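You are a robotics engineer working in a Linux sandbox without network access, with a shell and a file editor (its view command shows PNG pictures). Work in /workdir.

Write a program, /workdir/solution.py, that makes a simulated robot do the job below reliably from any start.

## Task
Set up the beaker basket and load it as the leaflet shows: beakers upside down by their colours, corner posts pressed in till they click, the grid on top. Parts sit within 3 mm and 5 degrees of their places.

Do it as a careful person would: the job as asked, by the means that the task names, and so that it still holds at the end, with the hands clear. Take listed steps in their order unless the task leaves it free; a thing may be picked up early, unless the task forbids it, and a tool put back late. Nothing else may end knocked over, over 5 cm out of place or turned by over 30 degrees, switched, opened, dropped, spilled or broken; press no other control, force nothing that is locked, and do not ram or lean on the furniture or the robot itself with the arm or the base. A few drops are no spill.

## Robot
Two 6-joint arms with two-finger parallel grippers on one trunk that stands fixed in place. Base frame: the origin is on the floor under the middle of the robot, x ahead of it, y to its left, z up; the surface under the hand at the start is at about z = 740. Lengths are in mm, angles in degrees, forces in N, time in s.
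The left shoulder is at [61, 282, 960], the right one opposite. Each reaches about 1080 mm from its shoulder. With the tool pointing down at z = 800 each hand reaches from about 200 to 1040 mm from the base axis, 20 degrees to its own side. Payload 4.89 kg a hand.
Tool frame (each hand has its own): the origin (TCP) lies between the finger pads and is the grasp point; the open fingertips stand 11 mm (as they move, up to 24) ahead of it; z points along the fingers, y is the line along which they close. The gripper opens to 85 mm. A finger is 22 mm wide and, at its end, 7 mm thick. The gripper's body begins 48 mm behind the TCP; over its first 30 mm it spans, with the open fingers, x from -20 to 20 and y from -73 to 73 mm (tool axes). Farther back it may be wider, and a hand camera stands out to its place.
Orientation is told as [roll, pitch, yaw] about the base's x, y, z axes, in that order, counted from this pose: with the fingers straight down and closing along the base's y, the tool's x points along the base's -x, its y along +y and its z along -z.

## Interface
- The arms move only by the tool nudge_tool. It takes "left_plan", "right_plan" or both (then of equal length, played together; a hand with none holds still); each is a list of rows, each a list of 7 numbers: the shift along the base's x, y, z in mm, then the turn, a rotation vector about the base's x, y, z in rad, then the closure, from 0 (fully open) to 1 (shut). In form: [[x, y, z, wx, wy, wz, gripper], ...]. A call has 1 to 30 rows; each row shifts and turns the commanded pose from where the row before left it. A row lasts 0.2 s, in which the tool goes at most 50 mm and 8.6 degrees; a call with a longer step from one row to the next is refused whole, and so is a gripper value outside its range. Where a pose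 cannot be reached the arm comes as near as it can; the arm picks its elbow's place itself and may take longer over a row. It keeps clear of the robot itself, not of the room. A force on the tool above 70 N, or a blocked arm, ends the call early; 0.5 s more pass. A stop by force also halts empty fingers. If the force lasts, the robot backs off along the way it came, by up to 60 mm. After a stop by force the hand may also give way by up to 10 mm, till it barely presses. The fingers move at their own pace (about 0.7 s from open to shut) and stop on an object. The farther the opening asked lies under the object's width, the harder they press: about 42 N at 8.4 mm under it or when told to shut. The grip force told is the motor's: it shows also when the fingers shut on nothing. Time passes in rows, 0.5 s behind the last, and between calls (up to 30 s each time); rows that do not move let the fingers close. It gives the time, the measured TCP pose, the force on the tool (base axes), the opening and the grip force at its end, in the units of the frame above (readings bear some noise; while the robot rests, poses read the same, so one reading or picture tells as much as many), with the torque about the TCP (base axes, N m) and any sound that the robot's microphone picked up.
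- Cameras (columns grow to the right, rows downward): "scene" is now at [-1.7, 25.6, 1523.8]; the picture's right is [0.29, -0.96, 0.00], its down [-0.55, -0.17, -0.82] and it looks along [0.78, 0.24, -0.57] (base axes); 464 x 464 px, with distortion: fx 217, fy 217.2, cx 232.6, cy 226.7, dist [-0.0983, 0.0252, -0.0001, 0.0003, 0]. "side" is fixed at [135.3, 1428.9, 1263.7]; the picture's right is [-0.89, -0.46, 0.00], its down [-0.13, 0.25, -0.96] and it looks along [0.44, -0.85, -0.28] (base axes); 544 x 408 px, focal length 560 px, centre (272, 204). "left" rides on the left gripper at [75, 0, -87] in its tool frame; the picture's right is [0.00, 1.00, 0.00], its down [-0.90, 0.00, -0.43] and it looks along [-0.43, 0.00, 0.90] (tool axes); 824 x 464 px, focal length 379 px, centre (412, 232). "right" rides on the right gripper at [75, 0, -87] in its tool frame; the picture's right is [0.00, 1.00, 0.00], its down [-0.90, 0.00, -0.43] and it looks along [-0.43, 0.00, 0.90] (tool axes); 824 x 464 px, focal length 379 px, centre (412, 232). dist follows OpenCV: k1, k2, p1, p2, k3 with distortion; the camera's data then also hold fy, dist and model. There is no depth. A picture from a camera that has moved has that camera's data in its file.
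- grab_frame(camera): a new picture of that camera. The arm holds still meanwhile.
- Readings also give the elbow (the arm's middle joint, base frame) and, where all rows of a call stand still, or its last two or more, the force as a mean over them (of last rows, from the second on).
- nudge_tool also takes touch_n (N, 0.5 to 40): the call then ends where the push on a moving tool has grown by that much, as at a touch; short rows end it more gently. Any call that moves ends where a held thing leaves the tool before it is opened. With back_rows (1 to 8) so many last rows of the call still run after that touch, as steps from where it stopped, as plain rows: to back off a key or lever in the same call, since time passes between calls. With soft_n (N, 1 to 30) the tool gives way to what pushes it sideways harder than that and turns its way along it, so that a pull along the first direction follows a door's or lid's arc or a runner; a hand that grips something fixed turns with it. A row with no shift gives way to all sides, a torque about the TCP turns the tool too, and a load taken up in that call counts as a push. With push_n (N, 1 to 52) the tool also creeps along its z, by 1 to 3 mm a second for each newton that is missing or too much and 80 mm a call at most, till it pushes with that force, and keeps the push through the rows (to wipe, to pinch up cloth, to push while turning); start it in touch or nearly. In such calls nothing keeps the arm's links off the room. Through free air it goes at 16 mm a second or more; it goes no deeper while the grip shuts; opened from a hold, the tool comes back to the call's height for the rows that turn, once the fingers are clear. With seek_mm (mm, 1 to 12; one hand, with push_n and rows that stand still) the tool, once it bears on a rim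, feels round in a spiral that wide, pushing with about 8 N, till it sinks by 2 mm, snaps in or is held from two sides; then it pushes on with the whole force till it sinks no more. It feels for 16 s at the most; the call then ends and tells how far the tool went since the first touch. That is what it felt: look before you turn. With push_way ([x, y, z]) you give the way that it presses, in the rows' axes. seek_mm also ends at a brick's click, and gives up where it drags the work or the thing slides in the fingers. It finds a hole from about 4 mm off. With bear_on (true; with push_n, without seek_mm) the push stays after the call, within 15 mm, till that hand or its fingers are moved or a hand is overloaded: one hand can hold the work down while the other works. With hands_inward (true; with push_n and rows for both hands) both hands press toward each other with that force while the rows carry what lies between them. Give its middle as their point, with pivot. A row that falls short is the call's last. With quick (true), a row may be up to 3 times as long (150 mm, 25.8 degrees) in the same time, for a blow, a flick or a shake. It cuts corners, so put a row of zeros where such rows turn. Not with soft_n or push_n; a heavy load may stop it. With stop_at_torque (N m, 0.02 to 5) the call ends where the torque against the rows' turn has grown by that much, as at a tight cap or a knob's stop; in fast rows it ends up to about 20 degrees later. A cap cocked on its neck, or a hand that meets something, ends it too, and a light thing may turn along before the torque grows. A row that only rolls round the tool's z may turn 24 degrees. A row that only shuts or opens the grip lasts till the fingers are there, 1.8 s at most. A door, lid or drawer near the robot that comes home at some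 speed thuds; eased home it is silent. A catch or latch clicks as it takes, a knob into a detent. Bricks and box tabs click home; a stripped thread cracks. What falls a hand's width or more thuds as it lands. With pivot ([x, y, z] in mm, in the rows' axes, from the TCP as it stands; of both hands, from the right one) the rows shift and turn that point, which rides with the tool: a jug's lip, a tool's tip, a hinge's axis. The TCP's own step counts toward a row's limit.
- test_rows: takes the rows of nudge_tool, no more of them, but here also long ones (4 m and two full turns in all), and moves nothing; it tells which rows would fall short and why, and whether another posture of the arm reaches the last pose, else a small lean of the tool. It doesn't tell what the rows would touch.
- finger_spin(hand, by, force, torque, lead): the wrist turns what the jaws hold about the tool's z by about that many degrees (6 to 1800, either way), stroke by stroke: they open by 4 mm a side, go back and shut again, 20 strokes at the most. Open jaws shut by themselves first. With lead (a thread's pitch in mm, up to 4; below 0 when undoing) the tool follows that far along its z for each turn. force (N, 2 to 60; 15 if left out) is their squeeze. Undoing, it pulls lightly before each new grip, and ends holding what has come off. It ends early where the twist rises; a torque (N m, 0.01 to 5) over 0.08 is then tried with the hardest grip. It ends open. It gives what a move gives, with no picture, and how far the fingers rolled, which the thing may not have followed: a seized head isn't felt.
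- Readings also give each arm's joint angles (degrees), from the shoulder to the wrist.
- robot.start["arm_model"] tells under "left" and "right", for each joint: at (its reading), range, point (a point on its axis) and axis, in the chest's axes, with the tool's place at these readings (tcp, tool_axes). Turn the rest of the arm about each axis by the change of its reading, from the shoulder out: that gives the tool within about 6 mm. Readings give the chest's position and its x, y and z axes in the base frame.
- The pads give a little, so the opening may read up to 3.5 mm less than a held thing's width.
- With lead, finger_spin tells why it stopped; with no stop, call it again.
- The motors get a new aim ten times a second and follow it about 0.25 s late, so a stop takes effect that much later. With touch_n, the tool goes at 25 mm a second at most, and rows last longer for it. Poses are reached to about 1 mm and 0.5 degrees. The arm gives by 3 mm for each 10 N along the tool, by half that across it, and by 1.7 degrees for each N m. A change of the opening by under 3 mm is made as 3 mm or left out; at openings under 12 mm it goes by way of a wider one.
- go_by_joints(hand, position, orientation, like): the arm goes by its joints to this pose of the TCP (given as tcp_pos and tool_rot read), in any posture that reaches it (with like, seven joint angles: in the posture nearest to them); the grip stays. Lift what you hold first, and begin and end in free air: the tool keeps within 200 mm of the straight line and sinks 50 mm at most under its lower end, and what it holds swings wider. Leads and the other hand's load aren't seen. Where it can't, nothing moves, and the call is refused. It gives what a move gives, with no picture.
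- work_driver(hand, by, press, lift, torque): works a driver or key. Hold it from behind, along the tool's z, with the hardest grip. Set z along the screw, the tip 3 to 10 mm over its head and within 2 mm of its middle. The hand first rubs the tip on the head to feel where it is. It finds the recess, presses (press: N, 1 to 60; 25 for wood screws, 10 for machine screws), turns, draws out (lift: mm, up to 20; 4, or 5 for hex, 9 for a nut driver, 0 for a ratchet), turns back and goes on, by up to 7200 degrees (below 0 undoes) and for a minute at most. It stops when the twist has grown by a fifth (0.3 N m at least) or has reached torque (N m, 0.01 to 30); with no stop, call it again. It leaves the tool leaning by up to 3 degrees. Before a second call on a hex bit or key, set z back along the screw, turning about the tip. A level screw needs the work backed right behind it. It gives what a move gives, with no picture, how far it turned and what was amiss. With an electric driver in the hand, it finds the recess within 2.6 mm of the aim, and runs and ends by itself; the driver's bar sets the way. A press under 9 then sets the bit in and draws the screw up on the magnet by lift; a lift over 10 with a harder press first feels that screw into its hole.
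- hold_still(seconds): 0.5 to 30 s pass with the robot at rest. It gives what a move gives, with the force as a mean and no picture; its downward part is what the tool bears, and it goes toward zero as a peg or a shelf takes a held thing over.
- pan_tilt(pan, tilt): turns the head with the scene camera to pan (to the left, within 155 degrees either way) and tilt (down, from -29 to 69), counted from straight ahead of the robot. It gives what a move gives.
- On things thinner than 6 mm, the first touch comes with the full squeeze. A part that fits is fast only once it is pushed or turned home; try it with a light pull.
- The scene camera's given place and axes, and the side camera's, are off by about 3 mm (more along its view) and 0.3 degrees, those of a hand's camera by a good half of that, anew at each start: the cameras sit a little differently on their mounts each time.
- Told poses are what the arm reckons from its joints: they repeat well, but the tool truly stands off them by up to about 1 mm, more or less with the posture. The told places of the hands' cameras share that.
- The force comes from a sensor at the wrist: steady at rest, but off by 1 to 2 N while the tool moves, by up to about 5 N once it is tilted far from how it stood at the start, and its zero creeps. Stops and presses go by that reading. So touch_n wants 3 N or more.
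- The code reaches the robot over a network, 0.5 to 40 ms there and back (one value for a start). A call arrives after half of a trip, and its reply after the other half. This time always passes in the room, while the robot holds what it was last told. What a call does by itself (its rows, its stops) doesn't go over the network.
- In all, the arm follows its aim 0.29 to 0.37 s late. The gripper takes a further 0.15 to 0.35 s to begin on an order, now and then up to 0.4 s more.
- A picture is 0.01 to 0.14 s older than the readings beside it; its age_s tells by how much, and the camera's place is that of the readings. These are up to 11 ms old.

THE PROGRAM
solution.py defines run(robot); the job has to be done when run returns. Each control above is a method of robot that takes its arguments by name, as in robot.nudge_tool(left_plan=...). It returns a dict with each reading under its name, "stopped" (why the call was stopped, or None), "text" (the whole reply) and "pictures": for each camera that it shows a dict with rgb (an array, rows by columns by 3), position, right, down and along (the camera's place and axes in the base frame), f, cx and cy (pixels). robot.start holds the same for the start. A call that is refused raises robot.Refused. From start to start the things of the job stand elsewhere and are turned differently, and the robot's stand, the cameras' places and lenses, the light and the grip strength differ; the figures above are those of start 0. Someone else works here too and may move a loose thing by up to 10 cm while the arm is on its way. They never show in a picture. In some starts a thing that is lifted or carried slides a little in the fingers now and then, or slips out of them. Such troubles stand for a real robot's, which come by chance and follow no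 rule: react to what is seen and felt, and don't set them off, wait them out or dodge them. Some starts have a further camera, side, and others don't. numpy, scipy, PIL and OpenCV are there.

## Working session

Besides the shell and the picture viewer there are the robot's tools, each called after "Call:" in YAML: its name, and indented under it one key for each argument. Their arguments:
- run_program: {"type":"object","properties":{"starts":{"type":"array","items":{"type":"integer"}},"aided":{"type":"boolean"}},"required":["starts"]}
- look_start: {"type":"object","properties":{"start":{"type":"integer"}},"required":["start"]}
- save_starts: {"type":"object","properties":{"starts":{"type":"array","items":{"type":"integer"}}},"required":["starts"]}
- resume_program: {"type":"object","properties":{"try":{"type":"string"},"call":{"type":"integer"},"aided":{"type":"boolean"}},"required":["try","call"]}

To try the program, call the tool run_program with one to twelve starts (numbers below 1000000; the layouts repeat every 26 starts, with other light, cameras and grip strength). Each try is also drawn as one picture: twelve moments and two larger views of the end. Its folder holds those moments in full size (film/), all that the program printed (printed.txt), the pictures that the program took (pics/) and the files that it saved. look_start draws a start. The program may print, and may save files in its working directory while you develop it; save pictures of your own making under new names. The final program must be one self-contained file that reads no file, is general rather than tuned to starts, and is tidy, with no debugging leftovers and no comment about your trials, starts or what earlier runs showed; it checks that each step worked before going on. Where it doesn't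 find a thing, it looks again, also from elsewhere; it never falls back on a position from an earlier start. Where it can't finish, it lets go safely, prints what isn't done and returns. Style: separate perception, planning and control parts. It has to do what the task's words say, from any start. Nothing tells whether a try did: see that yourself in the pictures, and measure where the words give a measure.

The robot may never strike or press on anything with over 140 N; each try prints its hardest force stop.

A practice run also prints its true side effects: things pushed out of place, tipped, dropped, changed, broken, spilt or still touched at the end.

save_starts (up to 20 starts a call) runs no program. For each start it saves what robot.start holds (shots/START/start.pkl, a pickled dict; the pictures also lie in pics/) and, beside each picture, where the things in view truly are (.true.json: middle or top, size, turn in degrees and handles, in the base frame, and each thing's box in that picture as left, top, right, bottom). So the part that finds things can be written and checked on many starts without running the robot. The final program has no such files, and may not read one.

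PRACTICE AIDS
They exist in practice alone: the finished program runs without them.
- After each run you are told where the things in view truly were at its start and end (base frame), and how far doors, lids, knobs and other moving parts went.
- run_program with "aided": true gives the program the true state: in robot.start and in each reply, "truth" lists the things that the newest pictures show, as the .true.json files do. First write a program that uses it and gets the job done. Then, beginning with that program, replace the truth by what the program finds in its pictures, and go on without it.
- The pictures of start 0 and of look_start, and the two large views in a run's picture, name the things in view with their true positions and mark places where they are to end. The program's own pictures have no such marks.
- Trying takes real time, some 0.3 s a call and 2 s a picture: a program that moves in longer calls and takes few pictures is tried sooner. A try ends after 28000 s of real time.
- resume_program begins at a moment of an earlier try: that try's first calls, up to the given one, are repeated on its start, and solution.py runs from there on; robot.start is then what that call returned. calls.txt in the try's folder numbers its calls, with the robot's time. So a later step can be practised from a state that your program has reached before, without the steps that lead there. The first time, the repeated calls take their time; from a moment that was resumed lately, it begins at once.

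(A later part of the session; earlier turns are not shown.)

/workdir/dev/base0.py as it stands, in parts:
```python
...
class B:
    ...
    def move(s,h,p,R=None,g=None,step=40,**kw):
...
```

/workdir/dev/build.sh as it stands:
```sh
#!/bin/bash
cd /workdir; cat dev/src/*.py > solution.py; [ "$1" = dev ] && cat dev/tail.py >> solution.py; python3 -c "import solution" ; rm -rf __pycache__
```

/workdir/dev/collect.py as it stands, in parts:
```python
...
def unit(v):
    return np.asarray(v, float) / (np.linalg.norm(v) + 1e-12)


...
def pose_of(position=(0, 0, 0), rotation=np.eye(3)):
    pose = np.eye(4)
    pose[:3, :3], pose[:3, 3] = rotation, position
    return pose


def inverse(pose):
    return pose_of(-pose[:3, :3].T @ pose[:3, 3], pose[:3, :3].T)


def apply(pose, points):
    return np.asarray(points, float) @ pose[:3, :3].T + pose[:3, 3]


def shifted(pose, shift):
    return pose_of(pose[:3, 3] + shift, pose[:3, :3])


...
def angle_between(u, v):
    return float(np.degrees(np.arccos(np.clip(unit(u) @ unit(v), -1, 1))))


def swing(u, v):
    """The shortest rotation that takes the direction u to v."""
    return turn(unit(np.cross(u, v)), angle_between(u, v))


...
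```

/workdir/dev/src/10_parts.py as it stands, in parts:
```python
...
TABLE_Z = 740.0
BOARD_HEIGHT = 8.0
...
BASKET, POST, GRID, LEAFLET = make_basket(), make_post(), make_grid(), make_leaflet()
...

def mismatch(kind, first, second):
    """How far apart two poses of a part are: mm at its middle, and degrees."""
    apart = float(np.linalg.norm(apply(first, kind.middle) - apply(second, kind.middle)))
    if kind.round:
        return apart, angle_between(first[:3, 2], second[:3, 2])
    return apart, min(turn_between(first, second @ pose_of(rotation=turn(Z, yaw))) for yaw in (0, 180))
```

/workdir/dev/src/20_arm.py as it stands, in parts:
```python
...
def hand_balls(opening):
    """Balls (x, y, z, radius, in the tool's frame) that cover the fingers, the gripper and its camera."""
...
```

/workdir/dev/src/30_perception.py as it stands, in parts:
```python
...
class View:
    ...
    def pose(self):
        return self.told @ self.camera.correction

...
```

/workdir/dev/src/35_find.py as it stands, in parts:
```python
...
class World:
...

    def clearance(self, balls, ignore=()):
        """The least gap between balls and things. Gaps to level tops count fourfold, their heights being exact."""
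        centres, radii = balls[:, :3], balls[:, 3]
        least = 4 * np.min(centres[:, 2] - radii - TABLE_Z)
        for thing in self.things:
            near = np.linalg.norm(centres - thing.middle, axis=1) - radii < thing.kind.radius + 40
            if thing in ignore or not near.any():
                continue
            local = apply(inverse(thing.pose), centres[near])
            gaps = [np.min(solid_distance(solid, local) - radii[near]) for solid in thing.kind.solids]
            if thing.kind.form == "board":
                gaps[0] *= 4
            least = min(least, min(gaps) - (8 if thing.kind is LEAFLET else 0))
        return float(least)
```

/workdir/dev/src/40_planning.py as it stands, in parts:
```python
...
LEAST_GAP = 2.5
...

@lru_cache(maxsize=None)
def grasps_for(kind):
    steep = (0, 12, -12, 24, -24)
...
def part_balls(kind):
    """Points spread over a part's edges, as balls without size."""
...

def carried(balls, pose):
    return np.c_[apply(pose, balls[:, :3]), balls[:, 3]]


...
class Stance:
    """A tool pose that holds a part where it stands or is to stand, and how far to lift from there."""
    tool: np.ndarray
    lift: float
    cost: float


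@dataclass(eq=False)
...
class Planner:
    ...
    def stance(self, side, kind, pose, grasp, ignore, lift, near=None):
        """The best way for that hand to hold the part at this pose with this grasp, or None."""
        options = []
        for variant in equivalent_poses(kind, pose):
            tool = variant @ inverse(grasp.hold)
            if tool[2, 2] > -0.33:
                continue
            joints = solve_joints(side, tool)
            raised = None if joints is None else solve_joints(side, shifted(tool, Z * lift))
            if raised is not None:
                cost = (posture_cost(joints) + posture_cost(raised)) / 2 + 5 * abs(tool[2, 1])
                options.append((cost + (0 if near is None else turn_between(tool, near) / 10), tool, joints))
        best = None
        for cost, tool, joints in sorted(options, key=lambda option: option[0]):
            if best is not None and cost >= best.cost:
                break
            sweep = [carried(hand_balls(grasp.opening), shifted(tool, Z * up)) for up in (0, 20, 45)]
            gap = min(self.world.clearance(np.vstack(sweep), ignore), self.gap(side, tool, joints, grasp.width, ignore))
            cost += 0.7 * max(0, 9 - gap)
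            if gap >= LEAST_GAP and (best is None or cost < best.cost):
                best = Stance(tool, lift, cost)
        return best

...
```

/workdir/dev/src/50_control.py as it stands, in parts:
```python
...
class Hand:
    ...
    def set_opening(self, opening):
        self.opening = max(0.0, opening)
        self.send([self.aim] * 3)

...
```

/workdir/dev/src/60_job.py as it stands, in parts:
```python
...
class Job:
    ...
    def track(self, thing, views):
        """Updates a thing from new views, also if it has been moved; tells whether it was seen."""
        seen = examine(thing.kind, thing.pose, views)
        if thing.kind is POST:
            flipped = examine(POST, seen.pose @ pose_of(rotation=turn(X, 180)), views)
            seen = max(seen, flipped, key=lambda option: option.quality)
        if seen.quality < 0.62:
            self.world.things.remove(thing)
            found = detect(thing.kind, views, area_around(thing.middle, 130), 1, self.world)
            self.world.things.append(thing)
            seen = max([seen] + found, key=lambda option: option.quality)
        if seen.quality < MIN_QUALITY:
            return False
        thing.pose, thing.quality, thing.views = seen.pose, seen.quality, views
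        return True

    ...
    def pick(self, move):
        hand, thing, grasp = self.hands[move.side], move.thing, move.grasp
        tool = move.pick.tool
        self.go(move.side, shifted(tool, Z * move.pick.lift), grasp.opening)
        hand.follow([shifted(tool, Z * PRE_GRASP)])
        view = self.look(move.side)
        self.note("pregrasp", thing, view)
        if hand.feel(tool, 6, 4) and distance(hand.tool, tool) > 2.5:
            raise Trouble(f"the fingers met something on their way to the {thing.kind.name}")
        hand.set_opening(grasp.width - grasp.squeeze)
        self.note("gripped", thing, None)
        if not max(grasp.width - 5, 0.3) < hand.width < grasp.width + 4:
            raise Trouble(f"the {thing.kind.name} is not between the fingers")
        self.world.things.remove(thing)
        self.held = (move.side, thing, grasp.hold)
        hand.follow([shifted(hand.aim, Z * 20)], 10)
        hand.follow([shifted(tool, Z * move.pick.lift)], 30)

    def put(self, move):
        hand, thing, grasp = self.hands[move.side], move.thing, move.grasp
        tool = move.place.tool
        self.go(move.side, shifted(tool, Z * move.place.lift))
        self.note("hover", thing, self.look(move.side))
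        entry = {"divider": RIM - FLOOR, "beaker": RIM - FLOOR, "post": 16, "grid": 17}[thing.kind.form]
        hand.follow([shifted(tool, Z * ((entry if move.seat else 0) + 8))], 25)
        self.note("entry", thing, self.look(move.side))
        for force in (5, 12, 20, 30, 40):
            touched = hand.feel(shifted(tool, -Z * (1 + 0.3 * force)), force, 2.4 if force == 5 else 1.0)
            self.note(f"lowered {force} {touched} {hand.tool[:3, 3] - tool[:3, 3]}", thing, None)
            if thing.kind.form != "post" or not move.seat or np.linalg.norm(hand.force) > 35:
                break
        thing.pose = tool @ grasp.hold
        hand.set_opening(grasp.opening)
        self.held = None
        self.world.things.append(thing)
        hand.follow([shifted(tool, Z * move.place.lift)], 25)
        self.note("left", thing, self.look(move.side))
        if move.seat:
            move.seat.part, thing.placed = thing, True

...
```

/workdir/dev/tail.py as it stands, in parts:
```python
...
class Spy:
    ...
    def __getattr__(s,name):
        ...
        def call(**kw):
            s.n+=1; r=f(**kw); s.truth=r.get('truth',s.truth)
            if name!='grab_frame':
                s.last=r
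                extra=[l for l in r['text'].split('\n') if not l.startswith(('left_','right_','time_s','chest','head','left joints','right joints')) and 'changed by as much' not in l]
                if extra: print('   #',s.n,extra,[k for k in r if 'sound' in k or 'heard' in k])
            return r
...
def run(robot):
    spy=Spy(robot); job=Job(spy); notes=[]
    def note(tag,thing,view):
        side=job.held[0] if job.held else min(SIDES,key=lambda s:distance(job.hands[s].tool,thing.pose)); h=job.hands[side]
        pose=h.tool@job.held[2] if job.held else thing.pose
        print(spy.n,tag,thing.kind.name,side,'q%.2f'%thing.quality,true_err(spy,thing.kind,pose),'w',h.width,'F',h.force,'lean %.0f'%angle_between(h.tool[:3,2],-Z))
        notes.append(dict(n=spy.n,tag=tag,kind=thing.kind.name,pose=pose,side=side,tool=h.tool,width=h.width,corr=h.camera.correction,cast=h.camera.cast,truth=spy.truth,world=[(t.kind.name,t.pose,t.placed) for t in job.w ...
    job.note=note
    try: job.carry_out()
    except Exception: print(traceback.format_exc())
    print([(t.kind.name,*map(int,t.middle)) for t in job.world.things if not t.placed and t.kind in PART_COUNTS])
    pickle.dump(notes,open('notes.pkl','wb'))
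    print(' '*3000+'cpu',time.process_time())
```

View /tmp/m.png

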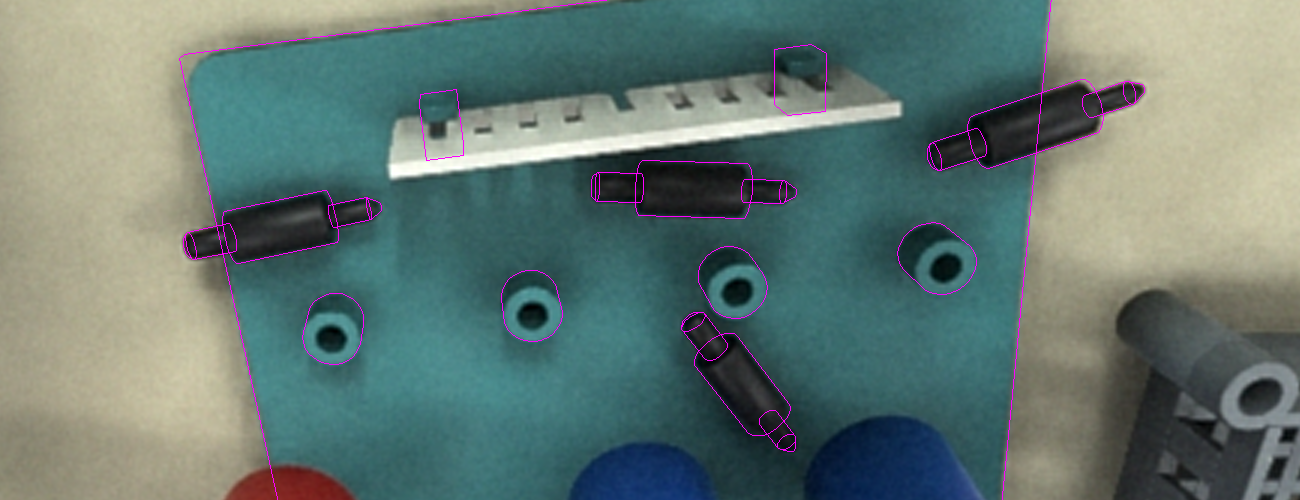

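```bash
cd /workdir && python3 - <<'EOF'
p='/workdir/dev/src/35_find.py'; s=open(p).read()
s=s.replace('''    def clearance(self, balls''','''    def ground(self, points):
        """The height of the table or board under each point."""
        heights = np.full(len(points), TABLE_Z)
        for board in self.things:
            if board.kind.form == "board":
                inside = np.all(np.abs(apply(inverse(board.pose), points)[:, :2]) < board.kind.solids[0][2][:2] - 1, 1)
                heights[inside] = TABLE_Z + BOARD_HEIGHT
        return heights

    def settled(self, kind, pose):
        """The pose made to rest on the table or a board, if it nearly does."""
        rotation, middle = pose[:3, :3], apply(pose, kind.middle)
        up = rotation[2]
        for rest, _, _ in kind.rests:
            for ideal in (rest[2], -rest[2]):
                if kind.round:
                    ideal = unit(up * (1, 1, 0)) * np.hypot(*ideal[:2]) + Z * ideal[2]
                if angle_between(up, ideal) < (1.5 if kind is GRID else 2.5):
                    rotation = pose[:3, :3] @ swing(ideal, up)
        resting = pose_of(middle - rotation @ kind.middle, rotation)
        points = apply(resting, part_balls(kind)[:, :3])
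        hover = np.min(points[:, 2] - self.ground(points))
        return shifted(resting, -Z * hover) if abs(hover) < 3.5 else pose

    def clearance(self, balls''')
open(p,'w').write(s)
p='/workdir/dev/src/40_planning.py'; s=open(p).read()
a=s.index('@lru_cache(maxsize=None)\ndef part_balls'); b=s.index('def carried')
pb=s[a:b]; s=s[:a]+s[b:]
s=s.replace('''    lift: float
    cost: float
''','''    lift: float
    opening: float
    cost: float
''')
s=s.replace('''            sweep = [carried(hand_balls(grasp.opening), shifted(tool, Z * up)) for up in (0, 20, 45)]
            gap = min(self.world.clearance(np.vstack(sweep), ignore), self.gap(side, tool, joints, grasp.width, ignore))
            cost += 0.7 * max(0, 9 - gap)
            if gap >= LEAST_GAP and (best is None or cost < best.cost):
                best = Stance(tool, lift, cost)
''','''            shut = self.gap(side, tool, joints, grasp.width, ignore)
            for opening, penalty in ((grasp.opening, 0.0), (round((grasp.opening + grasp.width) / 2), 2.0)):
                if shut < LEAST_GAP or (best is not None and cost + penalty >= best.cost):
                    break
                sweep = [carried(hand_balls(opening), shifted(tool, Z * up)) for up in (0, 20, 45)]
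                gap = min(shut, self.world.clearance(np.vstack(sweep), ignore))
                total = cost + penalty + 0.7 * max(0, 9 - gap)
                if gap >= LEAST_GAP and (best is None or total < best.cost):
                    best = Stance(tool, lift, opening, total)
''')
open(p,'w').write(s)
p='/workdir/dev/src/10_parts.py'; s=open(p).read()
s=s.replace('def mismatch(',pb+'def mismatch(')
open(p,'w').write(s)
p='/workdir/dev/src/60_job.py'; s=open(p).read()
s=s.replace("move.pick.lift), grasp.opening)","move.pick.lift), move.pick.opening)").replace("hand.set_opening(grasp.opening)","hand.set_opening(move.place.opening)")
s=s.replace("thing.pose, thing.quality, thing.views = seen.pose, seen.quality, views","thing.pose, thing.quality, thing.views = self.world.settled(thing.kind, seen.pose), seen.quality, views")
open(p,'w').write(s)
p='/workdir/dev/tail.py'; s=open(p).read()
s=s.replace("print(' '*3000+'cpu',time.process_time())","print('\\n'*3000+'cpu',round(time.process_time()))")
s=s.replace(",[k for k in r if 'sound' in k or 'heard' in k])",",repr(r.get('heard')))")
open(p,'w').write(s)
EOF
dev/build.sh dev
```

```text
(no output)
```

Call:
run_program:
  starts: [52,53,54,55,56,57,58,59,60,61]
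  aided: true

```text
start 52: the program ran to its end; ended at 130 s after 53 calls; force stops 0; side effects: none; picture: runs/010_start52/film.png
truly, at the start (base frame, mm): beaker basket middle [795.0, 260.0, 772.0], turned -90.0 degrees; long divider middle [690.0, 557.0, 776.0], turned -91.0 degrees; short divider middle [630.0, 559.0, 776.0], turned -91.0 degrees; short divider middle [626.0, -65.0, 776.0], turned -83.0 degrees; juice beaker middle [883.0, -57.0, 790.0], turned -69.0 degrees; juice beaker middle [774.0, 45.0, 790.0], turned -83.0 degrees; juice beaker middle [794.0, -184.0, 790.0], turned 31.0 degrees; juice beaker middle [909.0, -145.0, 790.0], turned -103.0 degrees; juice beaker middle [785.0, -47.0, 790.0], turned -83.0 degrees; juice beaker middle [889.0, 65.0, 790.0], turned -6.0 degrees; hold-down grid middle [831.0, 554.0, 770.0], turned -91.0 degrees; corner post middle [634.0, 71.0, 757.0], turned 19.0 degrees; corner post middle [728.0, -15.0, 757.0], turned -51.0 degrees; corner post middle [655.0, -39.0, 757.0], turned -2.0 degrees; corner post middle [667.0, -177.0, 757.0], turned 12.0 degrees; beaker basket beaker board middle [760.0, -50.0, 752.0], turned -83.0 degrees
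truly, at the end (base frame, mm): beaker basket middle [795.0, 260.0, 772.0], turned -90.0 degrees; long divider middle [690.0, 557.0, 776.0], turned -91.0 degrees; short divider middle [630.0, 559.0, 776.0], turned -91.0 degrees; short divider middle [626.0, -65.0, 776.0], turned -83.0 degrees; juice beaker middle [883.0, -57.0, 790.0], turned -69.0 degrees; juice beaker middle [774.0, 45.0, 790.0], turned -83.0 degrees; juice beaker middle [794.0, -184.0, 790.0], turned 31.0 degrees; juice beaker middle [909.0, -145.0, 790.0], turned -103.0 degrees; juice beaker middle [785.0, -47.0, 790.0], turned -83.0 degrees; juice beaker middle [889.0, 65.0, 790.0], turned -6.0 degrees; hold-down grid middle [831.0, 554.0, 770.0], turned -91.0 degrees; corner post middle [634.0, 71.0, 757.0], turned 19.0 degrees; corner post middle [728.0, -15.0, 757.0], turned -51.0 degrees; corner post middle [655.0, -39.0, 757.0], turned -2.0 degrees; corner post middle [667.0, -177.0, 757.0], turned 12.0 degrees; beaker basket grid board middle [765.0, 555.0, 752.0], turned -91.0 degrees




































































































































































































































































































































































































































































































































































































































































































































































































































































































































































































































































































































































































































































































































































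
























































































































































































































































































































































































































































































































































































































































































































































































































































































































































































































































































































































































































cpu 68

start 53: the program ran to its end; ended at 533 s after 239 calls; force stops 0; side effects: none; picture: runs/010_start53/film.png
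truly, at the start (base frame, mm): beaker basket middle [809.0, 300.0, 772.0], turned 13.0 degrees; long divider middle [750.0, 599.0, 776.0], turned -90.0 degrees; short divider middle [690.0, 599.0, 776.0], turned -90.0 degrees; short divider middle [685.0, 5.0, 776.0], turned -90.0 degrees; juice beaker middle [937.0, 5.0, 790.0], turned -90.0 degrees; juice beaker middle [845.0, 97.0, 790.0], turned -90.0 degrees; juice beaker middle [801.0, -93.0, 790.0], turned -103.0 degrees; juice beaker middle [931.0, -101.0, 790.0], turned -81.0 degrees; juice beaker middle [845.0, 5.0, 790.0], turned -90.0 degrees; juice beaker middle [937.0, 97.0, 790.0], turned -90.0 degrees; hold-down grid middle [891.0, 599.0, 770.0], turned -90.0 degrees; corner post middle [726.0, 121.0, 757.0], turned -55.0 degrees; corner post middle [726.0, 60.0, 757.0], turned -56.0 degrees; corner post middle [753.0, -2.0, 757.0], turned 60.0 degrees; corner post middle [631.0, -98.0, 750.0], turned 54.0 degrees; beaker basket grid board middle [825.0, 599.0, 752.0], turned -90.0 degrees
truly, at the end (base frame, mm): beaker basket middle [809.0, 300.0, 772.0], turned 13.0 degrees; long divider middle [808.0, 300.0, 776.0], turned -167.0 degrees; short divider middle [845.0, 308.0, 776.0], turned 103.0 degrees; short divider middle [772.0, 292.0, 776.0], turned -77.0 degrees; juice beaker middle [744.0, 246.0, 790.0], turned -44.0 degrees; juice beaker middle [801.0, 337.0, 790.0], turned -110.0 degrees; juice beaker middle [874.0, 354.0, 790.0], turned -97.0 degrees; juice beaker middle [892.0, 279.0, 790.0], turned -92.0 degrees; juice beaker middle [817.0, 263.0, 790.0], turned -90.0 degrees; juice beaker middle [727.0, 320.0, 790.0], turned -104.0 degrees; hold-down grid middle [891.0, 599.0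, 770.0], turned -90.0 degrees; corner post middle [726.0, 121.0, 757.0], turned -55.0 degrees; corner post middle [726.0, 60.0, 757.0], turned -56.0 degrees; corner post middle [753.0, -2.0, 757.0], turned 60.0 degrees; corner post middle [948.0, 245.0, 823.0], turned 15.0 degrees; beaker basket leaflet middle [1126.0, 410.0, 873.0], turned -95.0 degrees


























































































































































































































































































































































































































































































































































































































































































































































































































































































































































































































































































































































































































































































































































































































































































































































































































































































































































































































































































































































































































































































































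

































































































































































































































































































































































































































































cpu 123

start 54: the program ran to its end; ended at 594 s after 264 calls; force stops 0; side effects: none; picture: runs/010_start54/film.png
truly, at the start (base frame, mm): beaker basket middle [835.0, 208.0, 772.0], turned -88.0 degrees; long divider middle [697.0, 524.0, 776.0], turned -93.0 degrees; short divider middle [637.0, 528.0, 776.0], turned -93.0 degrees; short divider middle [631.0, -91.0, 776.0], turned -92.0 degrees; juice beaker middle [883.0, -101.0, 790.0], turned -92.0 degrees; juice beaker middle [759.0, 2.0, 790.0], turned 178.0 degrees; juice beaker middle [787.0, -189.0, 790.0], turned -92.0 degrees; juice beaker middle [960.0, -186.0, 786.0], turned -69.0 degrees; juice beaker middle [791.0, -97.0, 790.0], turned -92.0 degrees; juice beaker middle [904.0, -11.0, 790.0], turned -137.0 degrees; hold-down grid middle [882.0, 594.0, 770.0], turned 8.0 degrees; corner post middle [706.0, 38.0, 757.0], turned 91.0 degrees; corner post middle [710.0, -81.0, 757.0], turned 87.0 degrees; corner post middle [735.0, -150.0, 757.0], turned -61.0 degrees; corner post middle [680.0, -255.0, 750.0], turned 139.0 degrees; beaker basket beaker board middle [766.0, -96.0, 752.0], turned -92.0 degrees
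truly, at the end (base frame, mm): beaker basket middle [835.0, 208.0, 772.0], turned -88.0 degrees; long divider middle [835.0, 208.0, 776.0], turned 91.0 degrees; short divider middle [834.0, 246.0, 776.0], turned -178.0 degrees; short divider middle [835.0, 170.0, 776.0], turned 1.0 degrees; juice beaker middle [799.0, 132.0, 790.0], turned -68.0 degrees; juice beaker middle [873.0, 209.0, 790.0], turned 157.0 degrees; juice beaker middle [875.0, 133.0, 790.0], turned -108.0 degrees; juice beaker middle [795.0, 283.0, 790.0], turned -23.0 degrees; juice beaker middle [797.0, 207.0, 790.0], turned -107.0 degrees; juice beaker middle [870.0, 285.0, 790.0], turned -163.0 degrees; hold-down grid middle [882.0, 594.0, 770.0], turned 8.0 degrees; corner post middle [706.0, 38.0, 757.0], turned 91.0 degrees; corner post middle [710.0, -81.0, 757.0], turned 87.0 degrees; corner post middle [747.0, 329.0, 822.0], turned 43.0 degrees; corner post middle [923.0, 88.0, 823.0], turned 51.0 degrees; beaker basket grid board middle [772.0, 520.0, 752.0], turned -93.0 degrees







































































































































































































































































































































































































































































































































































































































































































































































































































































































































































































































































































































































































































































































































































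




















































































































































































































































































































































































































































































































































































































































































































































































































































































































































































































































































































































































































cpu 128

start 55: the program ran to its end; ended at 190 s after 81 calls; force stops 0; side effects: none; picture: runs/010_start55/film.png
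truly, at the start (base frame, mm): beaker basket middle [835.0, 208.0, 772.0], turned -90.0 degrees; long divider middle [695.0, 515.0, 776.0], turned -90.0 degrees; short divider middle [635.0, 515.0, 776.0], turned -90.0 degrees; short divider middle [625.0, -106.0, 776.0], turned -92.0 degrees; juice beaker middle [891.0, -143.0, 790.0], turned -165.0 degrees; juice beaker middle [812.0, -23.0, 790.0], turned 178.0 degrees; juice beaker middle [753.0, -210.0, 790.0], turned -180.0 degrees; juice beaker middle [1090.0, -103.0, 782.0], turned -14.0 degrees; juice beaker middle [785.0, -113.0, 790.0], turned -92.0 degrees; juice beaker middle [900.0, -29.0, 790.0], turned 33.0 degrees; hold-down grid middle [836.0, 515.0, 770.0], turned -90.0 degrees; corner post middle [686.0, 89.0, 749.0], turned -81.0 degrees; corner post middle [721.0, -74.0, 757.0], turned -5.0 degrees; corner post middle [732.0, -126.0, 757.0], turned -29.0 degrees; corner post middle [687.0, -214.0, 783.0], turned -92.0 degrees; beaker basket beaker board middle [760.0, -112.0, 752.0], turned -92.0 degrees
truly, at the end (base frame, mm): beaker basket middle [835.0, 208.0, 772.0], turned -90.0 degrees; long divider middle [835.0, 208.0, 776.0], turned 90.0 degrees; short divider middle [834.0, 170.0, 776.0], turned 180.0 degrees; short divider middle [625.0, -106.0, 776.0], turned -92.0 degrees; juice beaker middle [891.0, -143.0, 790.0], turned -165.0 degrees; juice beaker middle [812.0, -23.0, 790.0], turned 178.0 degrees; juice beaker middle [753.0, -210.0, 790.0], turned -180.0 degrees; juice beaker middle [1090.0, -103.0, 782.0], turned -14.0 degrees; juice beaker middle [785.0, -113.0, 790.0], turned -92.0 degrees; juice beaker middle [900.0, -29.0, 790.0], turned 33.0 degrees; hold-down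 grid middle [836.0, 515.0, 770.0], turned -90.0 degrees; corner post middle [686.0, 89.0, 749.0], turned -81.0 degrees; corner post middle [721.0, -74.0, 757.0], turned -5.0 degrees; corner post middle [732.0, -126.0, 757.0], turned -29.0 degrees; corner post middle [687.0, -214.0, 783.0], turned -92.0 degrees; beaker basket leaflet middle [1073.0, 261.0, 873.0], turned -91.0 degrees




























































































































































































































































































































































































































































































































































































































































































































































































































































































































































































































































































































































































































































































































































































































































































































































































































































































































































































































































































































































































































































































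
































































































































































































































































































































































































































































































cpu 76

start 56: the program ran to its end; ended at 192 s after 81 calls; force stops 0; side effects: none; picture: runs/010_start56/film.png
truly, at the start (base frame, mm): beaker basket middle [812.0, 151.0, 772.0], turned -90.0 degrees; long divider middle [688.0, 455.0, 776.0], turned -91.0 degrees; short divider middle [628.0, 456.0, 776.0], turned -91.0 degrees; short divider middle [630.0, -165.0, 776.0], turned -86.0 degrees; juice beaker middle [881.0, -146.0, 790.0], turned -86.0 degrees; juice beaker middle [771.0, -36.0, 790.0], turned -93.0 degrees; juice beaker middle [810.0, -270.0, 790.0], turned 180.0 degrees; juice beaker middle [926.0, -231.0, 790.0], turned 50.0 degrees; juice beaker middle [789.0, -153.0, 790.0], turned -86.0 degrees; juice beaker middle [874.0, -54.0, 790.0], turned -86.0 degrees; hold-down grid middle [829.0, 454.0, 770.0], turned -91.0 degrees; corner post middle [698.0, -81.0, 757.0], turned -123.0 degrees; corner post middle [688.0, -144.0, 757.0], turned 100.0 degrees; corner post middle [728.0, -174.0, 757.0], turned 28.0 degrees; corner post middle [738.0, -278.0, 757.0], turned 18.0 degrees; beaker basket beaker board middle [764.0, -155.0, 752.0], turned -86.0 degrees
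truly, at the end (base frame, mm): beaker basket middle [812.0, 151.0, 772.0], turned -90.0 degrees; long divider middle [812.0, 151.0, 776.0], turned 90.0 degrees; short divider middle [628.0, 456.0, 776.0], turned -91.0 degrees; short divider middle [813.0, 113.0, 776.0], turned 0.0 degrees; juice beaker middle [881.0, -146.0, 790.0], turned -86.0 degrees; juice beaker middle [771.0, -36.0, 790.0], turned -93.0 degrees; juice beaker middle [810.0, -270.0, 790.0], turned 180.0 degrees; juice beaker middle [926.0, -231.0, 790.0], turned 50.0 degrees; juice beaker middle [789.0, -153.0, 790.0], turned -86.0 degrees; juice beaker middle [874.0, -54.0, 790.0], turned -86.0 degrees; hold-down grid middle [829.0, 454.0, 770.0], turned -91.0 degrees; corner post middle [700.0, -84.0, 757.0], turned -56.0 degrees; corner post middle [688.0, -144.0, 757.0], turned 56.0 degrees; corner post middle [731.0, -175.0, 757.0], turned -18.0 degrees; corner post middle [740.0, -280.0, 757.0], turned -43.0 degrees; beaker basket leaflet middle [1058.0, 152.0, 873.0], turned -91.0 degrees
































































































































































































































































































































































































































































































































































































































































































































































































































































































































































































































































































































































































































































































































































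




























































































































































































































































































































































































































































































































































































































































































































































































































































































































































































































































































































































































































cpu 75

start 57: the program ran to its end; ended at 601 s after 260 calls; force stops 0; side effects: none; picture: runs/010_start57/film.png
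truly, at the start (base frame, mm): beaker basket middle [762.0, 198.0, 772.0], turned -6.0 degrees; long divider middle [691.0, 541.0, 776.0], turned -85.0 degrees; short divider middle [632.0, 536.0, 776.0], turned -85.0 degrees; short divider middle [633.0, -94.0, 776.0], turned -95.0 degrees; juice beaker middle [884.0, -115.0, 790.0], turned -95.0 degrees; juice beaker middle [803.0, 10.0, 790.0], turned -161.0 degrees; juice beaker middle [769.0, -229.0, 790.0], turned 61.0 degrees; juice beaker middle [906.0, -209.0, 790.0], turned -37.0 degrees; juice beaker middle [792.0, -107.0, 790.0], turned -95.0 degrees; juice beaker middle [891.0, -23.0, 790.0], turned -95.0 degrees; hold-down grid middle [832.0, 553.0, 770.0], turned -85.0 degrees; corner post middle [671.0, -7.0, 757.0], turned -7.0 degrees; corner post middle [670.0, -78.0, 757.0], turned 68.0 degrees; corner post middle [658.0, -142.0, 757.0], turned 5.0 degrees; corner post middle [656.0, -211.0, 757.0], turned -76.0 degrees; beaker basket beaker board middle [767.0, -105.0, 752.0], turned -95.0 degrees
truly, at the end (base frame, mm): beaker basket middle [764.0, 197.0, 772.0], turned -6.0 degrees; long divider middle [764.0, 197.0, 776.0], turned 174.0 degrees; short divider middle [725.0, 201.0, 776.0], turned 84.0 degrees; short divider middle [801.0, 193.0, 776.0], turned -96.0 degrees; juice beaker middle [843.0, 227.0, 790.0], turned -118.0 degrees; juice beaker middle [768.0, 234.0, 790.0], turned 163.0 degrees; juice beaker middle [684.0, 168.0, 790.0], turned 105.0 degrees; juice beaker middle [835.0, 151.0, 790.0], turned -10.0 degrees; juice beaker middle [760.0, 160.0, 790.0], turned -80.0 degrees; juice beaker middle [692.0, 243.0, 790.0], turned -68.0 degrees; hold-down grid middle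 [832.0, 553.0, 770.0], turned -85.0 degrees; corner post middle [674.0, -6.0, 757.0], turned 20.0 degrees; corner post middle [672.0, -76.0, 757.0], turned 39.0 degrees; corner post middle [661.0, -143.0, 757.0], turned -24.0 degrees; corner post middle [650.0, 295.0, 822.0], turned 29.0 degrees; beaker basket grid board middle [766.0, 548.0, 752.0], turned -85.0 degrees









































































































































































































































































































































































































































































































































































































































































































































































































































































































































































































































































































































































































































































































































































































































































































































































































































































































































































































































































































































































































































































































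


















































































































































































































































































































































































































































































cpu 154

start 58: the program ran to its end; ended at 213 s after 91 calls; force stops 0; side effects: none; picture: runs/010_start58/film.png
truly, at the start (base frame, mm): beaker basket middle [816.0, 161.0, 772.0], turned -85.0 degrees; long divider middle [701.0, 472.0, 776.0], turned -91.0 degrees; short divider middle [641.0, 473.0, 776.0], turned -91.0 degrees; short divider middle [635.0, -145.0, 776.0], turned -90.0 degrees; juice beaker middle [917.0, -152.0, 790.0], turned 166.0 degrees; juice beaker middle [795.0, -53.0, 790.0], turned -90.0 degrees; juice beaker middle [778.0, -274.0, 790.0], turned 94.0 degrees; juice beaker middle [919.0, -249.0, 790.0], turned 170.0 degrees; juice beaker middle [795.0, -145.0, 790.0], turned -90.0 degrees; juice beaker middle [887.0, -53.0, 790.0], turned -90.0 degrees; hold-down grid middle [842.0, 469.0, 770.0], turned -91.0 degrees; corner post middle [628.0, -17.0, 757.0], turned -159.0 degrees; corner post middle [722.0, -95.0, 757.0], turned -1.0 degrees; corner post middle [680.0, -120.0, 757.0], turned 14.0 degrees; corner post middle [640.0, -252.0, 757.0], turned 74.0 degrees; beaker basket beaker board middle [770.0, -145.0, 752.0], turned -90.0 degrees
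truly, at the end (base frame, mm): beaker basket middle [816.0, 160.0, 772.0], turned -85.0 degrees; long divider middle [816.0, 160.0, 776.0], turned 95.0 degrees; short divider middle [641.0, 473.0, 776.0], turned -91.0 degrees; short divider middle [820.0, 122.0, 776.0], turned 5.0 degrees; juice beaker middle [917.0, -152.0, 790.0], turned 166.0 degrees; juice beaker middle [795.0, -53.0, 790.0], turned -90.0 degrees; juice beaker middle [778.0, -274.0, 790.0], turned 94.0 degrees; juice beaker middle [919.0, -249.0, 790.0], turned 170.0 degrees; juice beaker middle [795.0, -145.0, 790.0], turned -90.0 degrees; juice beaker middle [887.0, -53.0, 790.0], turned -90.0 degrees; hold-down grid middle [842.0, 469.0, 770.0], turned -91.0 degrees; corner post middle [628.0, -20.0, 757.0], turned -97.0 degrees; corner post middle [724.0, -93.0, 757.0], turned 41.0 degrees; corner post middle [681.0, -121.0, 757.0], turned -10.0 degrees; corner post middle [642.0, -250.0, 757.0], turned 36.0 degrees; beaker basket beaker board middle [770.0, -145.0, 752.0], turned -90.0 degrees





























































































































































































































































































































































































































































































































































































































































































































































































































































































































































































































































































































































































































































































































































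































































































































































































































































































































































































































































































































































































































































































































































































































































































































































































































































































































































































































cpu 76

start 59: the program ran to its end; ended at 191 s after 81 calls; force stops 0; side effects: none; picture: runs/010_start59/film.png
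truly, at the start (base frame, mm): beaker basket middle [801.0, 103.0, 772.0], turned -89.0 degrees; long divider middle [698.0, 408.0, 776.0], turned -91.0 degrees; short divider middle [638.0, 408.0, 776.0], turned -91.0 degrees; short divider middle [635.0, -195.0, 776.0], turned -90.0 degrees; juice beaker middle [887.0, -195.0, 790.0], turned -90.0 degrees; juice beaker middle [795.0, -103.0, 790.0], turned -90.0 degrees; juice beaker middle [784.0, -348.0, 788.0], turned 55.0 degrees; juice beaker middle [984.0, -279.0, 782.0], turned 112.0 degrees; juice beaker middle [795.0, -195.0, 790.0], turned -90.0 degrees; juice beaker middle [887.0, -103.0, 790.0], turned -90.0 degrees; hold-down grid middle [839.0, 407.0, 770.0], turned -91.0 degrees; corner post middle [678.0, -62.0, 757.0], turned -17.0 degrees; corner post middle [692.0, -131.0, 757.0], turned -105.0 degrees; corner post middle [733.0, -223.0, 757.0], turned -33.0 degrees; corner post middle [646.0, -356.0, 750.0], turned 47.0 degrees; beaker basket grid board middle [773.0, 407.0, 752.0], turned -91.0 degrees
truly, at the end (base frame, mm): beaker basket middle [801.0, 103.0, 772.0], turned -89.0 degrees; long divider middle [801.0, 103.0, 776.0], turned 91.0 degrees; short divider middle [638.0, 408.0, 776.0], turned -91.0 degrees; short divider middle [802.0, 65.0, 776.0], turned 1.0 degrees; juice beaker middle [887.0, -195.0, 790.0], turned -90.0 degrees; juice beaker middle [795.0, -103.0, 790.0], turned -90.0 degrees; juice beaker middle [784.0, -348.0, 788.0], turned 55.0 degrees; juice beaker middle [984.0, -279.0, 782.0], turned 112.0 degrees; juice beaker middle [795.0, -195.0, 790.0], turned -90.0 degrees; juice beaker middle [887.0, -103.0, 790.0], turned -90.0 degrees; hold-down grid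 middle [839.0, 407.0, 770.0], turned -91.0 degrees; corner post middle [678.0, -62.0, 757.0], turned -17.0 degrees; corner post middle [692.0, -131.0, 757.0], turned -105.0 degrees; corner post middle [733.0, -223.0, 757.0], turned -33.0 degrees; corner post middle [646.0, -356.0, 750.0], turned 47.0 degrees; beaker basket leaflet middle [1090.0, 193.0, 873.0], turned -81.0 degrees






























































































































































































































































































































































































































































































































































































































































































































































































































































































































































































































































































































































































































































































































































































































































































































































































































































































































































































































































































































































































































































































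






























































































































































































































































































































































































































































































cpu 77

start 60: the program ran to its end; ended at 133 s after 52 calls; force stops 0; side effects: none; picture: runs/010_start60/film.png
truly, at the start (base frame, mm): beaker basket middle [838.0, 207.0, 772.0], turned -90.0 degrees; long divider middle [744.0, 520.0, 776.0], turned -95.0 degrees; short divider middle [684.0, 525.0, 776.0], turned -95.0 degrees; short divider middle [685.0, -95.0, 776.0], turned -90.0 degrees; juice beaker middle [942.0, -116.0, 790.0], turned 95.0 degrees; juice beaker middle [808.0, -9.0, 790.0], turned 6.0 degrees; juice beaker middle [853.0, -232.0, 790.0], turned -164.0 degrees; juice beaker middle [1002.0, -215.0, 787.0], turned -153.0 degrees; juice beaker middle [845.0, -95.0, 790.0], turned -90.0 degrees; juice beaker middle [955.0, 13.0, 790.0], turned 15.0 degrees; hold-down grid middle [885.0, 508.0, 770.0], turned -95.0 degrees; corner post middle [738.0, -5.0, 757.0], turned 26.0 degrees; corner post middle [726.0, -47.0, 757.0], turned 16.0 degrees; corner post middle [715.0, -100.0, 757.0], turned 21.0 degrees; corner post middle [706.0, -270.0, 749.0], turned 92.0 degrees; beaker basket beaker board middle [820.0, -95.0, 752.0], turned -90.0 degrees
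truly, at the end (base frame, mm): beaker basket middle [838.0, 207.0, 772.0], turned -90.0 degrees; long divider middle [744.0, 519.0, 776.0], turned -95.0 degrees; short divider middle [684.0, 525.0, 776.0], turned -95.0 degrees; short divider middle [685.0, -95.0, 776.0], turned -90.0 degrees; juice beaker middle [942.0, -116.0, 790.0], turned 95.0 degrees; juice beaker middle [808.0, -9.0, 790.0], turned 6.0 degrees; juice beaker middle [853.0, -232.0, 790.0], turned -164.0 degrees; juice beaker middle [1002.0, -215.0, 787.0], turned -153.0 degrees; juice beaker middle [845.0, -95.0, 790.0], turned -90.0 degrees; juice beaker middle [955.0, 13.0, 790.0], turned 15.0 degrees; hold-down grid middle [885.0, 508.0, 770.0], turned -95.0 degrees; corner post middle [738.0, -5.0, 757.0], turned 26.0 degrees; corner post middle [726.0, -47.0, 757.0], turned 16.0 degrees; corner post middle [715.0, -100.0, 757.0], turned 21.0 degrees; corner post middle [706.0, -270.0, 749.0], turned 92.0 degrees; beaker basket grid board middle [819.0, 513.0, 752.0], turned -95.0 degrees



































































































































































































































































































































































































































































































































































































































































































































































































































































































































































































































































































































































































































































































































































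

























































































































































































































































































































































































































































































































































































































































































































































































































































































































































































































































































































































































































cpu 68

start 61: the program ran to its end; ended at 206 s after 90 calls; force stops 0; side effects: none; picture: runs/010_start61/film.png
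truly, at the start (base frame, mm): beaker basket middle [771.0, 172.0, 772.0], turned -87.0 degrees; long divider middle [695.0, 478.0, 776.0], turned -85.0 degrees; short divider middle [635.0, 473.0, 776.0], turned -85.0 degrees; short divider middle [636.0, -161.0, 776.0], turned -85.0 degrees; juice beaker middle [887.0, -141.0, 790.0], turned -85.0 degrees; juice beaker middle [778.0, -35.0, 790.0], turned -26.0 degrees; juice beaker middle [775.0, -271.0, 790.0], turned 58.0 degrees; juice beaker middle [894.0, -233.0, 790.0], turned -85.0 degrees; juice beaker middle [795.0, -148.0, 790.0], turned -85.0 degrees; juice beaker middle [872.0, -21.0, 790.0], turned 113.0 degrees; hold-down grid middle [835.0, 491.0, 770.0], turned -85.0 degrees; corner post middle [681.0, 11.0, 749.0], turned -46.0 degrees; corner post middle [667.0, -110.0, 757.0], turned -19.0 degrees; corner post middle [723.0, -148.0, 757.0], turned 63.0 degrees; corner post middle [622.0, -266.0, 757.0], turned 97.0 degrees; beaker basket beaker board middle [770.0, -150.0, 752.0], turned -85.0 degrees
truly, at the end (base frame, mm): beaker basket middle [771.0, 172.0, 772.0], turned -87.0 degrees; long divider middle [771.0, 171.0, 776.0], turned 93.0 degrees; short divider middle [635.0, 473.0, 776.0], turned -85.0 degrees; short divider middle [775.0, 133.0, 807.0], turned 2.0 degrees; juice beaker middle [887.0, -141.0, 790.0], turned -85.0 degrees; juice beaker middle [778.0, -35.0, 790.0], turned -26.0 degrees; juice beaker middle [775.0, -271.0, 790.0], turned 58.0 degrees; juice beaker middle [894.0, -233.0, 790.0], turned -85.0 degrees; juice beaker middle [795.0, -148.0, 790.0], turned -85.0 degrees; juice beaker middle [872.0, -21.0, 790.0], turned 113.0 degrees; hold-down grid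 middle [835.0, 491.0, 770.0], turned -85.0 degrees; corner post middle [681.0, 11.0, 749.0], turned -46.0 degrees; corner post middle [667.0, -110.0, 757.0], turned -19.0 degrees; corner post middle [723.0, -148.0, 757.0], turned 63.0 degrees; corner post middle [622.0, -266.0, 757.0], turned 97.0 degrees; beaker basket grid board middle [770.0, 485.0, 752.0], turned -85.0 degrees































































































































































































































































































































































































































































































































































































































































































































































































































































































































































































































































































































































































































































































































































































































































































































































































































































































































































































































































































































































































































































































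





























































































































































































































































































































































































































































































cpu 77
```

```bash
cd /workdir && sed -i "s/print('\\\\n'\*3000+'cpu'/print(' '*3000+'cpu'/" dev/tail.py; for s in 52 53 54 55 56 57 58 59 60 61; do echo == $s; grep -v '^$' runs/010_start$s/printed.txt | grep -B2 Traceback | head -2 | cut -c1-200;  grep -v '^$' runs/010_start$s/printed.txt | tail -5 | head -4 | grep -v '~~\|raise\|^\[' | cut -c1-200; grep '#' runs/010_start$s/printed.txt | cut -c1-300; done
```

```text
== 52
51 gripped long divider left q0.84 (true-est -0.1 -0.3 0.3 y-0.1 t-0.5) w 4.1 F [ 0.  -0.2  0.8] lean 0
   # 53 ['stopped in row 5 (left hand): the held thing left the tool; the commanded pose is now the measured one'] None
  File "solution.py", line 1249, in follow
<run_path>.Trouble: stopped in row 5 (left hand): the held thing left the tool; the commanded pose is now the measured one
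   # 53 ['stopped in row 5 (left hand): the held thing left the tool; the commanded pose is now the measured one'] None
== 53
236 lowered 40 False [ 0.3 -0.8  0.5] corner post left q0.73 (true-est 0.5 0.1 0.3 y-0.0 t-0.3) w 17.5 F [-2.6  0.9 22.2] lean 46
239 left corner post left q0.73 (true-est 0.9 0.6 1.2 y-0.0 t-0.0) w 29.7 F [ 0.5 -0.4 -1.6] lean 45
  File "solution.py", line 1458, in do_step
<run_path>.Trouble: no way
== 54
261 lowered 40 False [ 0.5  0.3 -0.6] corner post left q0.55 (true-est -0.4 0.4 0.9 y0.0 t-1.1) w 17.6 F [ 1.6 -2.6 33.2] lean 64
264 left corner post left q0.55 (true-est 1.1 0.5 0.6 y0.0 t-0.1) w 29.6 F [ 2.9 -1.1 -3.2] lean 63
  File "solution.py", line 1458, in do_step
<run_path>.Trouble: no way
   # 260 ['heard: snap'] 'snap'
== 55
78 lowered 5 True [ 0.2 -0.2  0.8] short divider left q0.57 (true-est 0.2 0.5 -0.3 y0.3 t-0.3) w 4.0 F [ 0.  -0.5 -0.1] lean 0
81 left short divider left q0.57 (true-est -0.6 0.1 0.5 y0.4 t-0.1) w 24.0 F [-0.1 -0.8 -1.3] lean 0
  File "solution.py", line 1458, in do_step
<run_path>.Trouble: no way
== 56
78 lowered 5 True [0.8 0.1 0.4] short divider left q0.60 (true-est 0.2 0.3 -0.2 y0.1 t-0.0) w 3.8 F [ 0.3 -0.1  0.8] lean 0
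81 left short divider left q0.60 (true-est 1.0 0.4 0.2 y-0.0 t-0.0) w 24.1 F [ 0.1 -0.5  0.2] lean 0
  File "solution.py", line 1458, in do_step
<run_path>.Trouble: no way
== 57
257 lowered 40 False [ 0.8  0.2 -2.6] corner post left q0.55 (true-est -0.8 0.2 2.5 y0.0 t-0.6) w 17.9 F [-1.9 -1.4 29.7] lean 46
260 left corner post left q0.55 (true-est 0.8 0.4 0.1 y-0.0 t-0.0) w 30.4 F [ 0.7 -1.6  1.2] lean 45
  File "solution.py", line 1458, in do_step
<run_path>.Trouble: no way
   # 255 ['heard: snap'] 'snap'
== 58
89 pregrasp short divider right q0.65 (true-est 142.3 660.2 6.8 y5.5 t-3.8) w 23.9 F [-0.5 -1.2 -0.9] lean 24
91 gripped short divider right q0.65 (true-est 142.3 660.2 6.8 y5.5 t-3.8) w 0.0 F [-0.3 -1.5 -1.3] lean 24
  File "solution.py", line 1419, in pick
<run_path>.Trouble: the short divider is not between the fingers
== 59
78 lowered 5 True [0.2 0.3 0.7] short divider left q0.71 (true-est 0.2 -0.5 -0.2 y0.2 t-0.3) w 4.0 F [0.1 1.  1. ] lean 0
81 left short divider left q0.71 (true-est 0.3 -0.2 0.6 y-0.0 t-0.0) w 24.1 F [ 0.1  0.3 -0.3] lean 0
  File "solution.py", line 1458, in do_step
<run_path>.Trouble: no way
== 60
51 gripped long divider left q0.86 (true-est -0.4 0.3 -0.0 y-0.2 t-0.0) w 4.0 F [-0.2  0.2  0.6] lean 0
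   # 52 ['stopped in row 4 (left hand): the held thing left the tool; the commanded pose is now the measured one'] None
  File "solution.py", line 1249, in follow
<run_path>.Trouble: stopped in row 4 (left hand): the held thing left the tool; the commanded pose is now the measured one
   # 52 ['stopped in row 4 (left hand): the held thing left the tool; the commanded pose is now the measured one'] None
== 61
78 lowered 5 True [ 0.4 -0.6 53.8] short divider left q0.71 (true-est 1.6 -0.1 -3.6 y0.0 t4.3) w 4.0 F [-0.2  0.5  1.8] lean 1
81 left short divider left q0.71 (true-est 2.3 0.1 31.0 y-1.0 t20.9) w 24.1 F [ 0.1  0.4 -0.4] lean 0
  File "solution.py", line 1403, in locate
<run_path>.Trouble: the short divider is no longer where it was
```

```bash
cd /workdir && cat > dev/slides.py <<'EOF'
import sys,re
for f in sys.argv[1:]:
    for l in open(f+'/printed.txt'):
        m=re.search(r'true-est (\S+) (\S+) (\S+) y(\S+) t(\S+)\)',l)
        if m and ('lowered' not in l or 'lowered 5' in l):
            v=[abs(float(x)) for x in m.groups()]
            if max(v[:3])>1.8 or max(v[3:])>2: print(f[-9:],l.strip()[:150])
EOF
python3 dev/slides.py runs/010_*; grep post runs/010_start53/printed.txt runs/010_start54/printed.txt | grep lowered | cut -c28-170; grep -c . runs/010_start52/calls.txt; tail -4 runs/010_start52/calls.txt
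```

```text
0_start53 223 pregrasp corner post left q0.73 (true-est 0.2 0.4 -0.5 y-8.5 t0.3) w 30.1 F [-2.2 -1.7 -1.7] lean 51
0_start53 225 gripped corner post left q0.73 (true-est 0.2 0.4 -0.5 y-8.5 t0.3) w 17.5 F [-2.2 -1.8 -0.9] lean 51
0_start54 224 pregrasp corner post right q0.79 (true-est 0.4 0.5 -0.2 y173.4 t0.0) w 30.0 F [ 0.2 -0.1  0.8] lean 41
0_start54 226 gripped corner post right q0.79 (true-est 0.4 0.5 -0.2 y174.4 t0.0) w 17.6 F [ 0.6 -0.1  1.3] lean 41
0_start54 248 pregrasp corner post left q0.55 (true-est -0.1 -0.4 0.0 y179.9 t0.0) w 30.4 F [-0.3 -1.4  4.1] lean 27
0_start54 250 gripped corner post left q0.55 (true-est -0.1 -0.4 0.0 y179.9 t0.0) w 17.6 F [-0.7 -1.3  3.9] lean 27
0_start58 49 pregrasp long divider left q0.77 (true-est 1.4 0.7 -5.6 y0.9 t-1.5) w 23.9 F [ 0.5  0.5 -0.5] lean 1
0_start58 51 gripped long divider left q0.77 (true-est 1.4 0.7 -5.6 y-0.1 t-0.5) w 4.0 F [ 1.3  0.2 -0.5] lean 1
0_start58 56 hover long divider left q0.77 (true-est -0.2 -1.5 -5.9 y-0.4 t0.9) w 4.0 F [ 0.2  0.7 -0.3] lean 0
0_start58 58 entry long divider left q0.77 (true-est 0.4 -1.1 -6.3 y-0.4 t0.7) w 4.0 F [ 0.4  0.7 -0.7] lean 0
0_start58 59 lowered 5 True [ 0.3 -0.1  6.7] long divider left q0.77 (true-est -0.4 -0.6 -5.7 y-0.4 t-0.5) w 4.0 F [ 0.1  0.5 -0.3] lean 0
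0_start58 89 pregrasp short divider right q0.65 (true-est 142.3 660.2 6.8 y5.5 t-3.8) w 23.9 F [-0.5 -1.2 -0.9] lean 24
0_start58 91 gripped short divider right q0.65 (true-est 142.3 660.2 6.8 y5.5 t-3.8) w 0.0 F [-0.3 -1.5 -1.3] lean 24
0_start61 75 hover short divider left q0.71 (true-est 1.5 0.6 -3.3 y0.0 t3.9) w 4.0 F [-0.5  0.   0.1] lean 0
0_start61 77 entry short divider left q0.71 (true-est 1.0 0.8 -3.6 y0.0 t3.4) w 4.0 F [0.1 0.6 0. ] lean 1
0_start61 78 lowered 5 True [ 0.4 -0.6 53.8] short divider left q0.71 (true-est 1.6 -0.1 -3.6 y0.0 t4.3) w 4.0 F [-0.2  0.5  1.8] lean 1
0_start61 81 left short divider left q0.71 (true-est 2.3 0.1 31.0 y-1.0 t20.9) w 24.1 F [ 0.1  0.4 -0.4] lean 0
t:232 lowered 5 True [ 0.2 -0.3  1.3] corner post left q0.73 (true-est -0.3 -0.2 -0.3 y-0.0 t0.5) w 17.5 F [ 0.6 -1.2  0. ] lean 46
t:233 lowered 12 False [ 0.3 -0.7  1.1] corner post left q0.73 (true-est -0.4 0.2 -0.1 y-0.0 t0.4) w 17.5 F [-0.1 -0.7  9.1] lean 46
t:234 lowered 20 False [ 0.4 -0.7  1. ] corner post left q0.73 (true-est 0.4 0.2 -0.0 y-0.0 t0.2) w 17.5 F [-0.6 -1.5 14.2] lean 46
t:235 lowered 30 False [ 0.5 -0.7  0.8] corner post left q0.73 (true-est 0.3 0.1 0.1 y-0.0 t-0.1) w 17.5 F [-1.2 -1.2 19.1] lean 46
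t:236 lowered 40 False [ 0.3 -0.8  0.5] corner post left q0.73 (true-est 0.5 0.1 0.3 y-0.0 t-0.3) w 17.5 F [-2.6  0.9 22.2] lean 46
t:233 lowered 5 False [-0.  -0.2  0.7] corner post right q0.79 (true-est -0.0 0.6 0.6 y-0.0 t-0.1) w 17.6 F [-0.2  0.7  5.8] lean 45
t:234 lowered 12 False [-0.  -0.2  0.6] corner post right q0.79 (true-est -0.1 0.6 0.6 y-0.0 t-0.3) w 17.6 F [-0.4  0.2  8.5] lean 45
t:235 lowered 20 False [-0.  -0.1  0.5] corner post right q0.79 (true-est -0.1 0.5 0.6 y-0.0 t0.5) w 17.6 F [-1.1  0.1 11.2] lean 46
t:236 lowered 30 False [-0.2 -0.1  0.4] corner post right q0.79 (true-est 0.0 0.5 0.7 y-0.0 t0.3) w 17.6 F [-1.8 -0.9 15.3] lean 46
t:237 lowered 40 False [-0.4 -0.2  0.2] corner post right q0.79 (true-est 0.2 0.6 0.8 y-0.0 t0.1) w 17.6 F [-2.5 -0.8 19.5] lean 46
t:257 lowered 5 True [0.4 0.  2.2] corner post left q0.55 (true-est -0.3 -0.5 -0.6 y0.0 t-0.2) w 17.6 F [ 3.4 -0.9 -1.6] lean 63
t:258 lowered 12 True [0.4 0.2 2.1] corner post left q0.55 (true-est -0.3 -0.7 -0.6 y0.0 t-0.5) w 17.6 F [ 3.3 -1.3 -0.9] lean 64
t:259 lowered 20 True [0.5 0.5 2.1] corner post left q0.55 (true-est -0.4 0.1 -0.6 y0.0 t0.4) w 17.6 F [ 3.3 -1.1  0. ] lean 64
t:260 lowered 30 False [0.5 0.3 0.4] corner post left q0.55 (true-est -0.4 0.3 -0.0 y0.0 t-0.8) w 17.6 F [ 2.  -2.9 28.7] lean 64
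t:261 lowered 40 False [ 0.5  0.3 -0.6] corner post left q0.55 (true-est -0.4 0.4 0.9 y0.0 t-1.1) w 17.6 F [ 1.6 -2.6 33.2] lean 64
53
50 125.7 s nudge_tool
51 127.5 s nudge_tool
52 128.9 s nudge_tool
53 130.1 s nudge_tool
```

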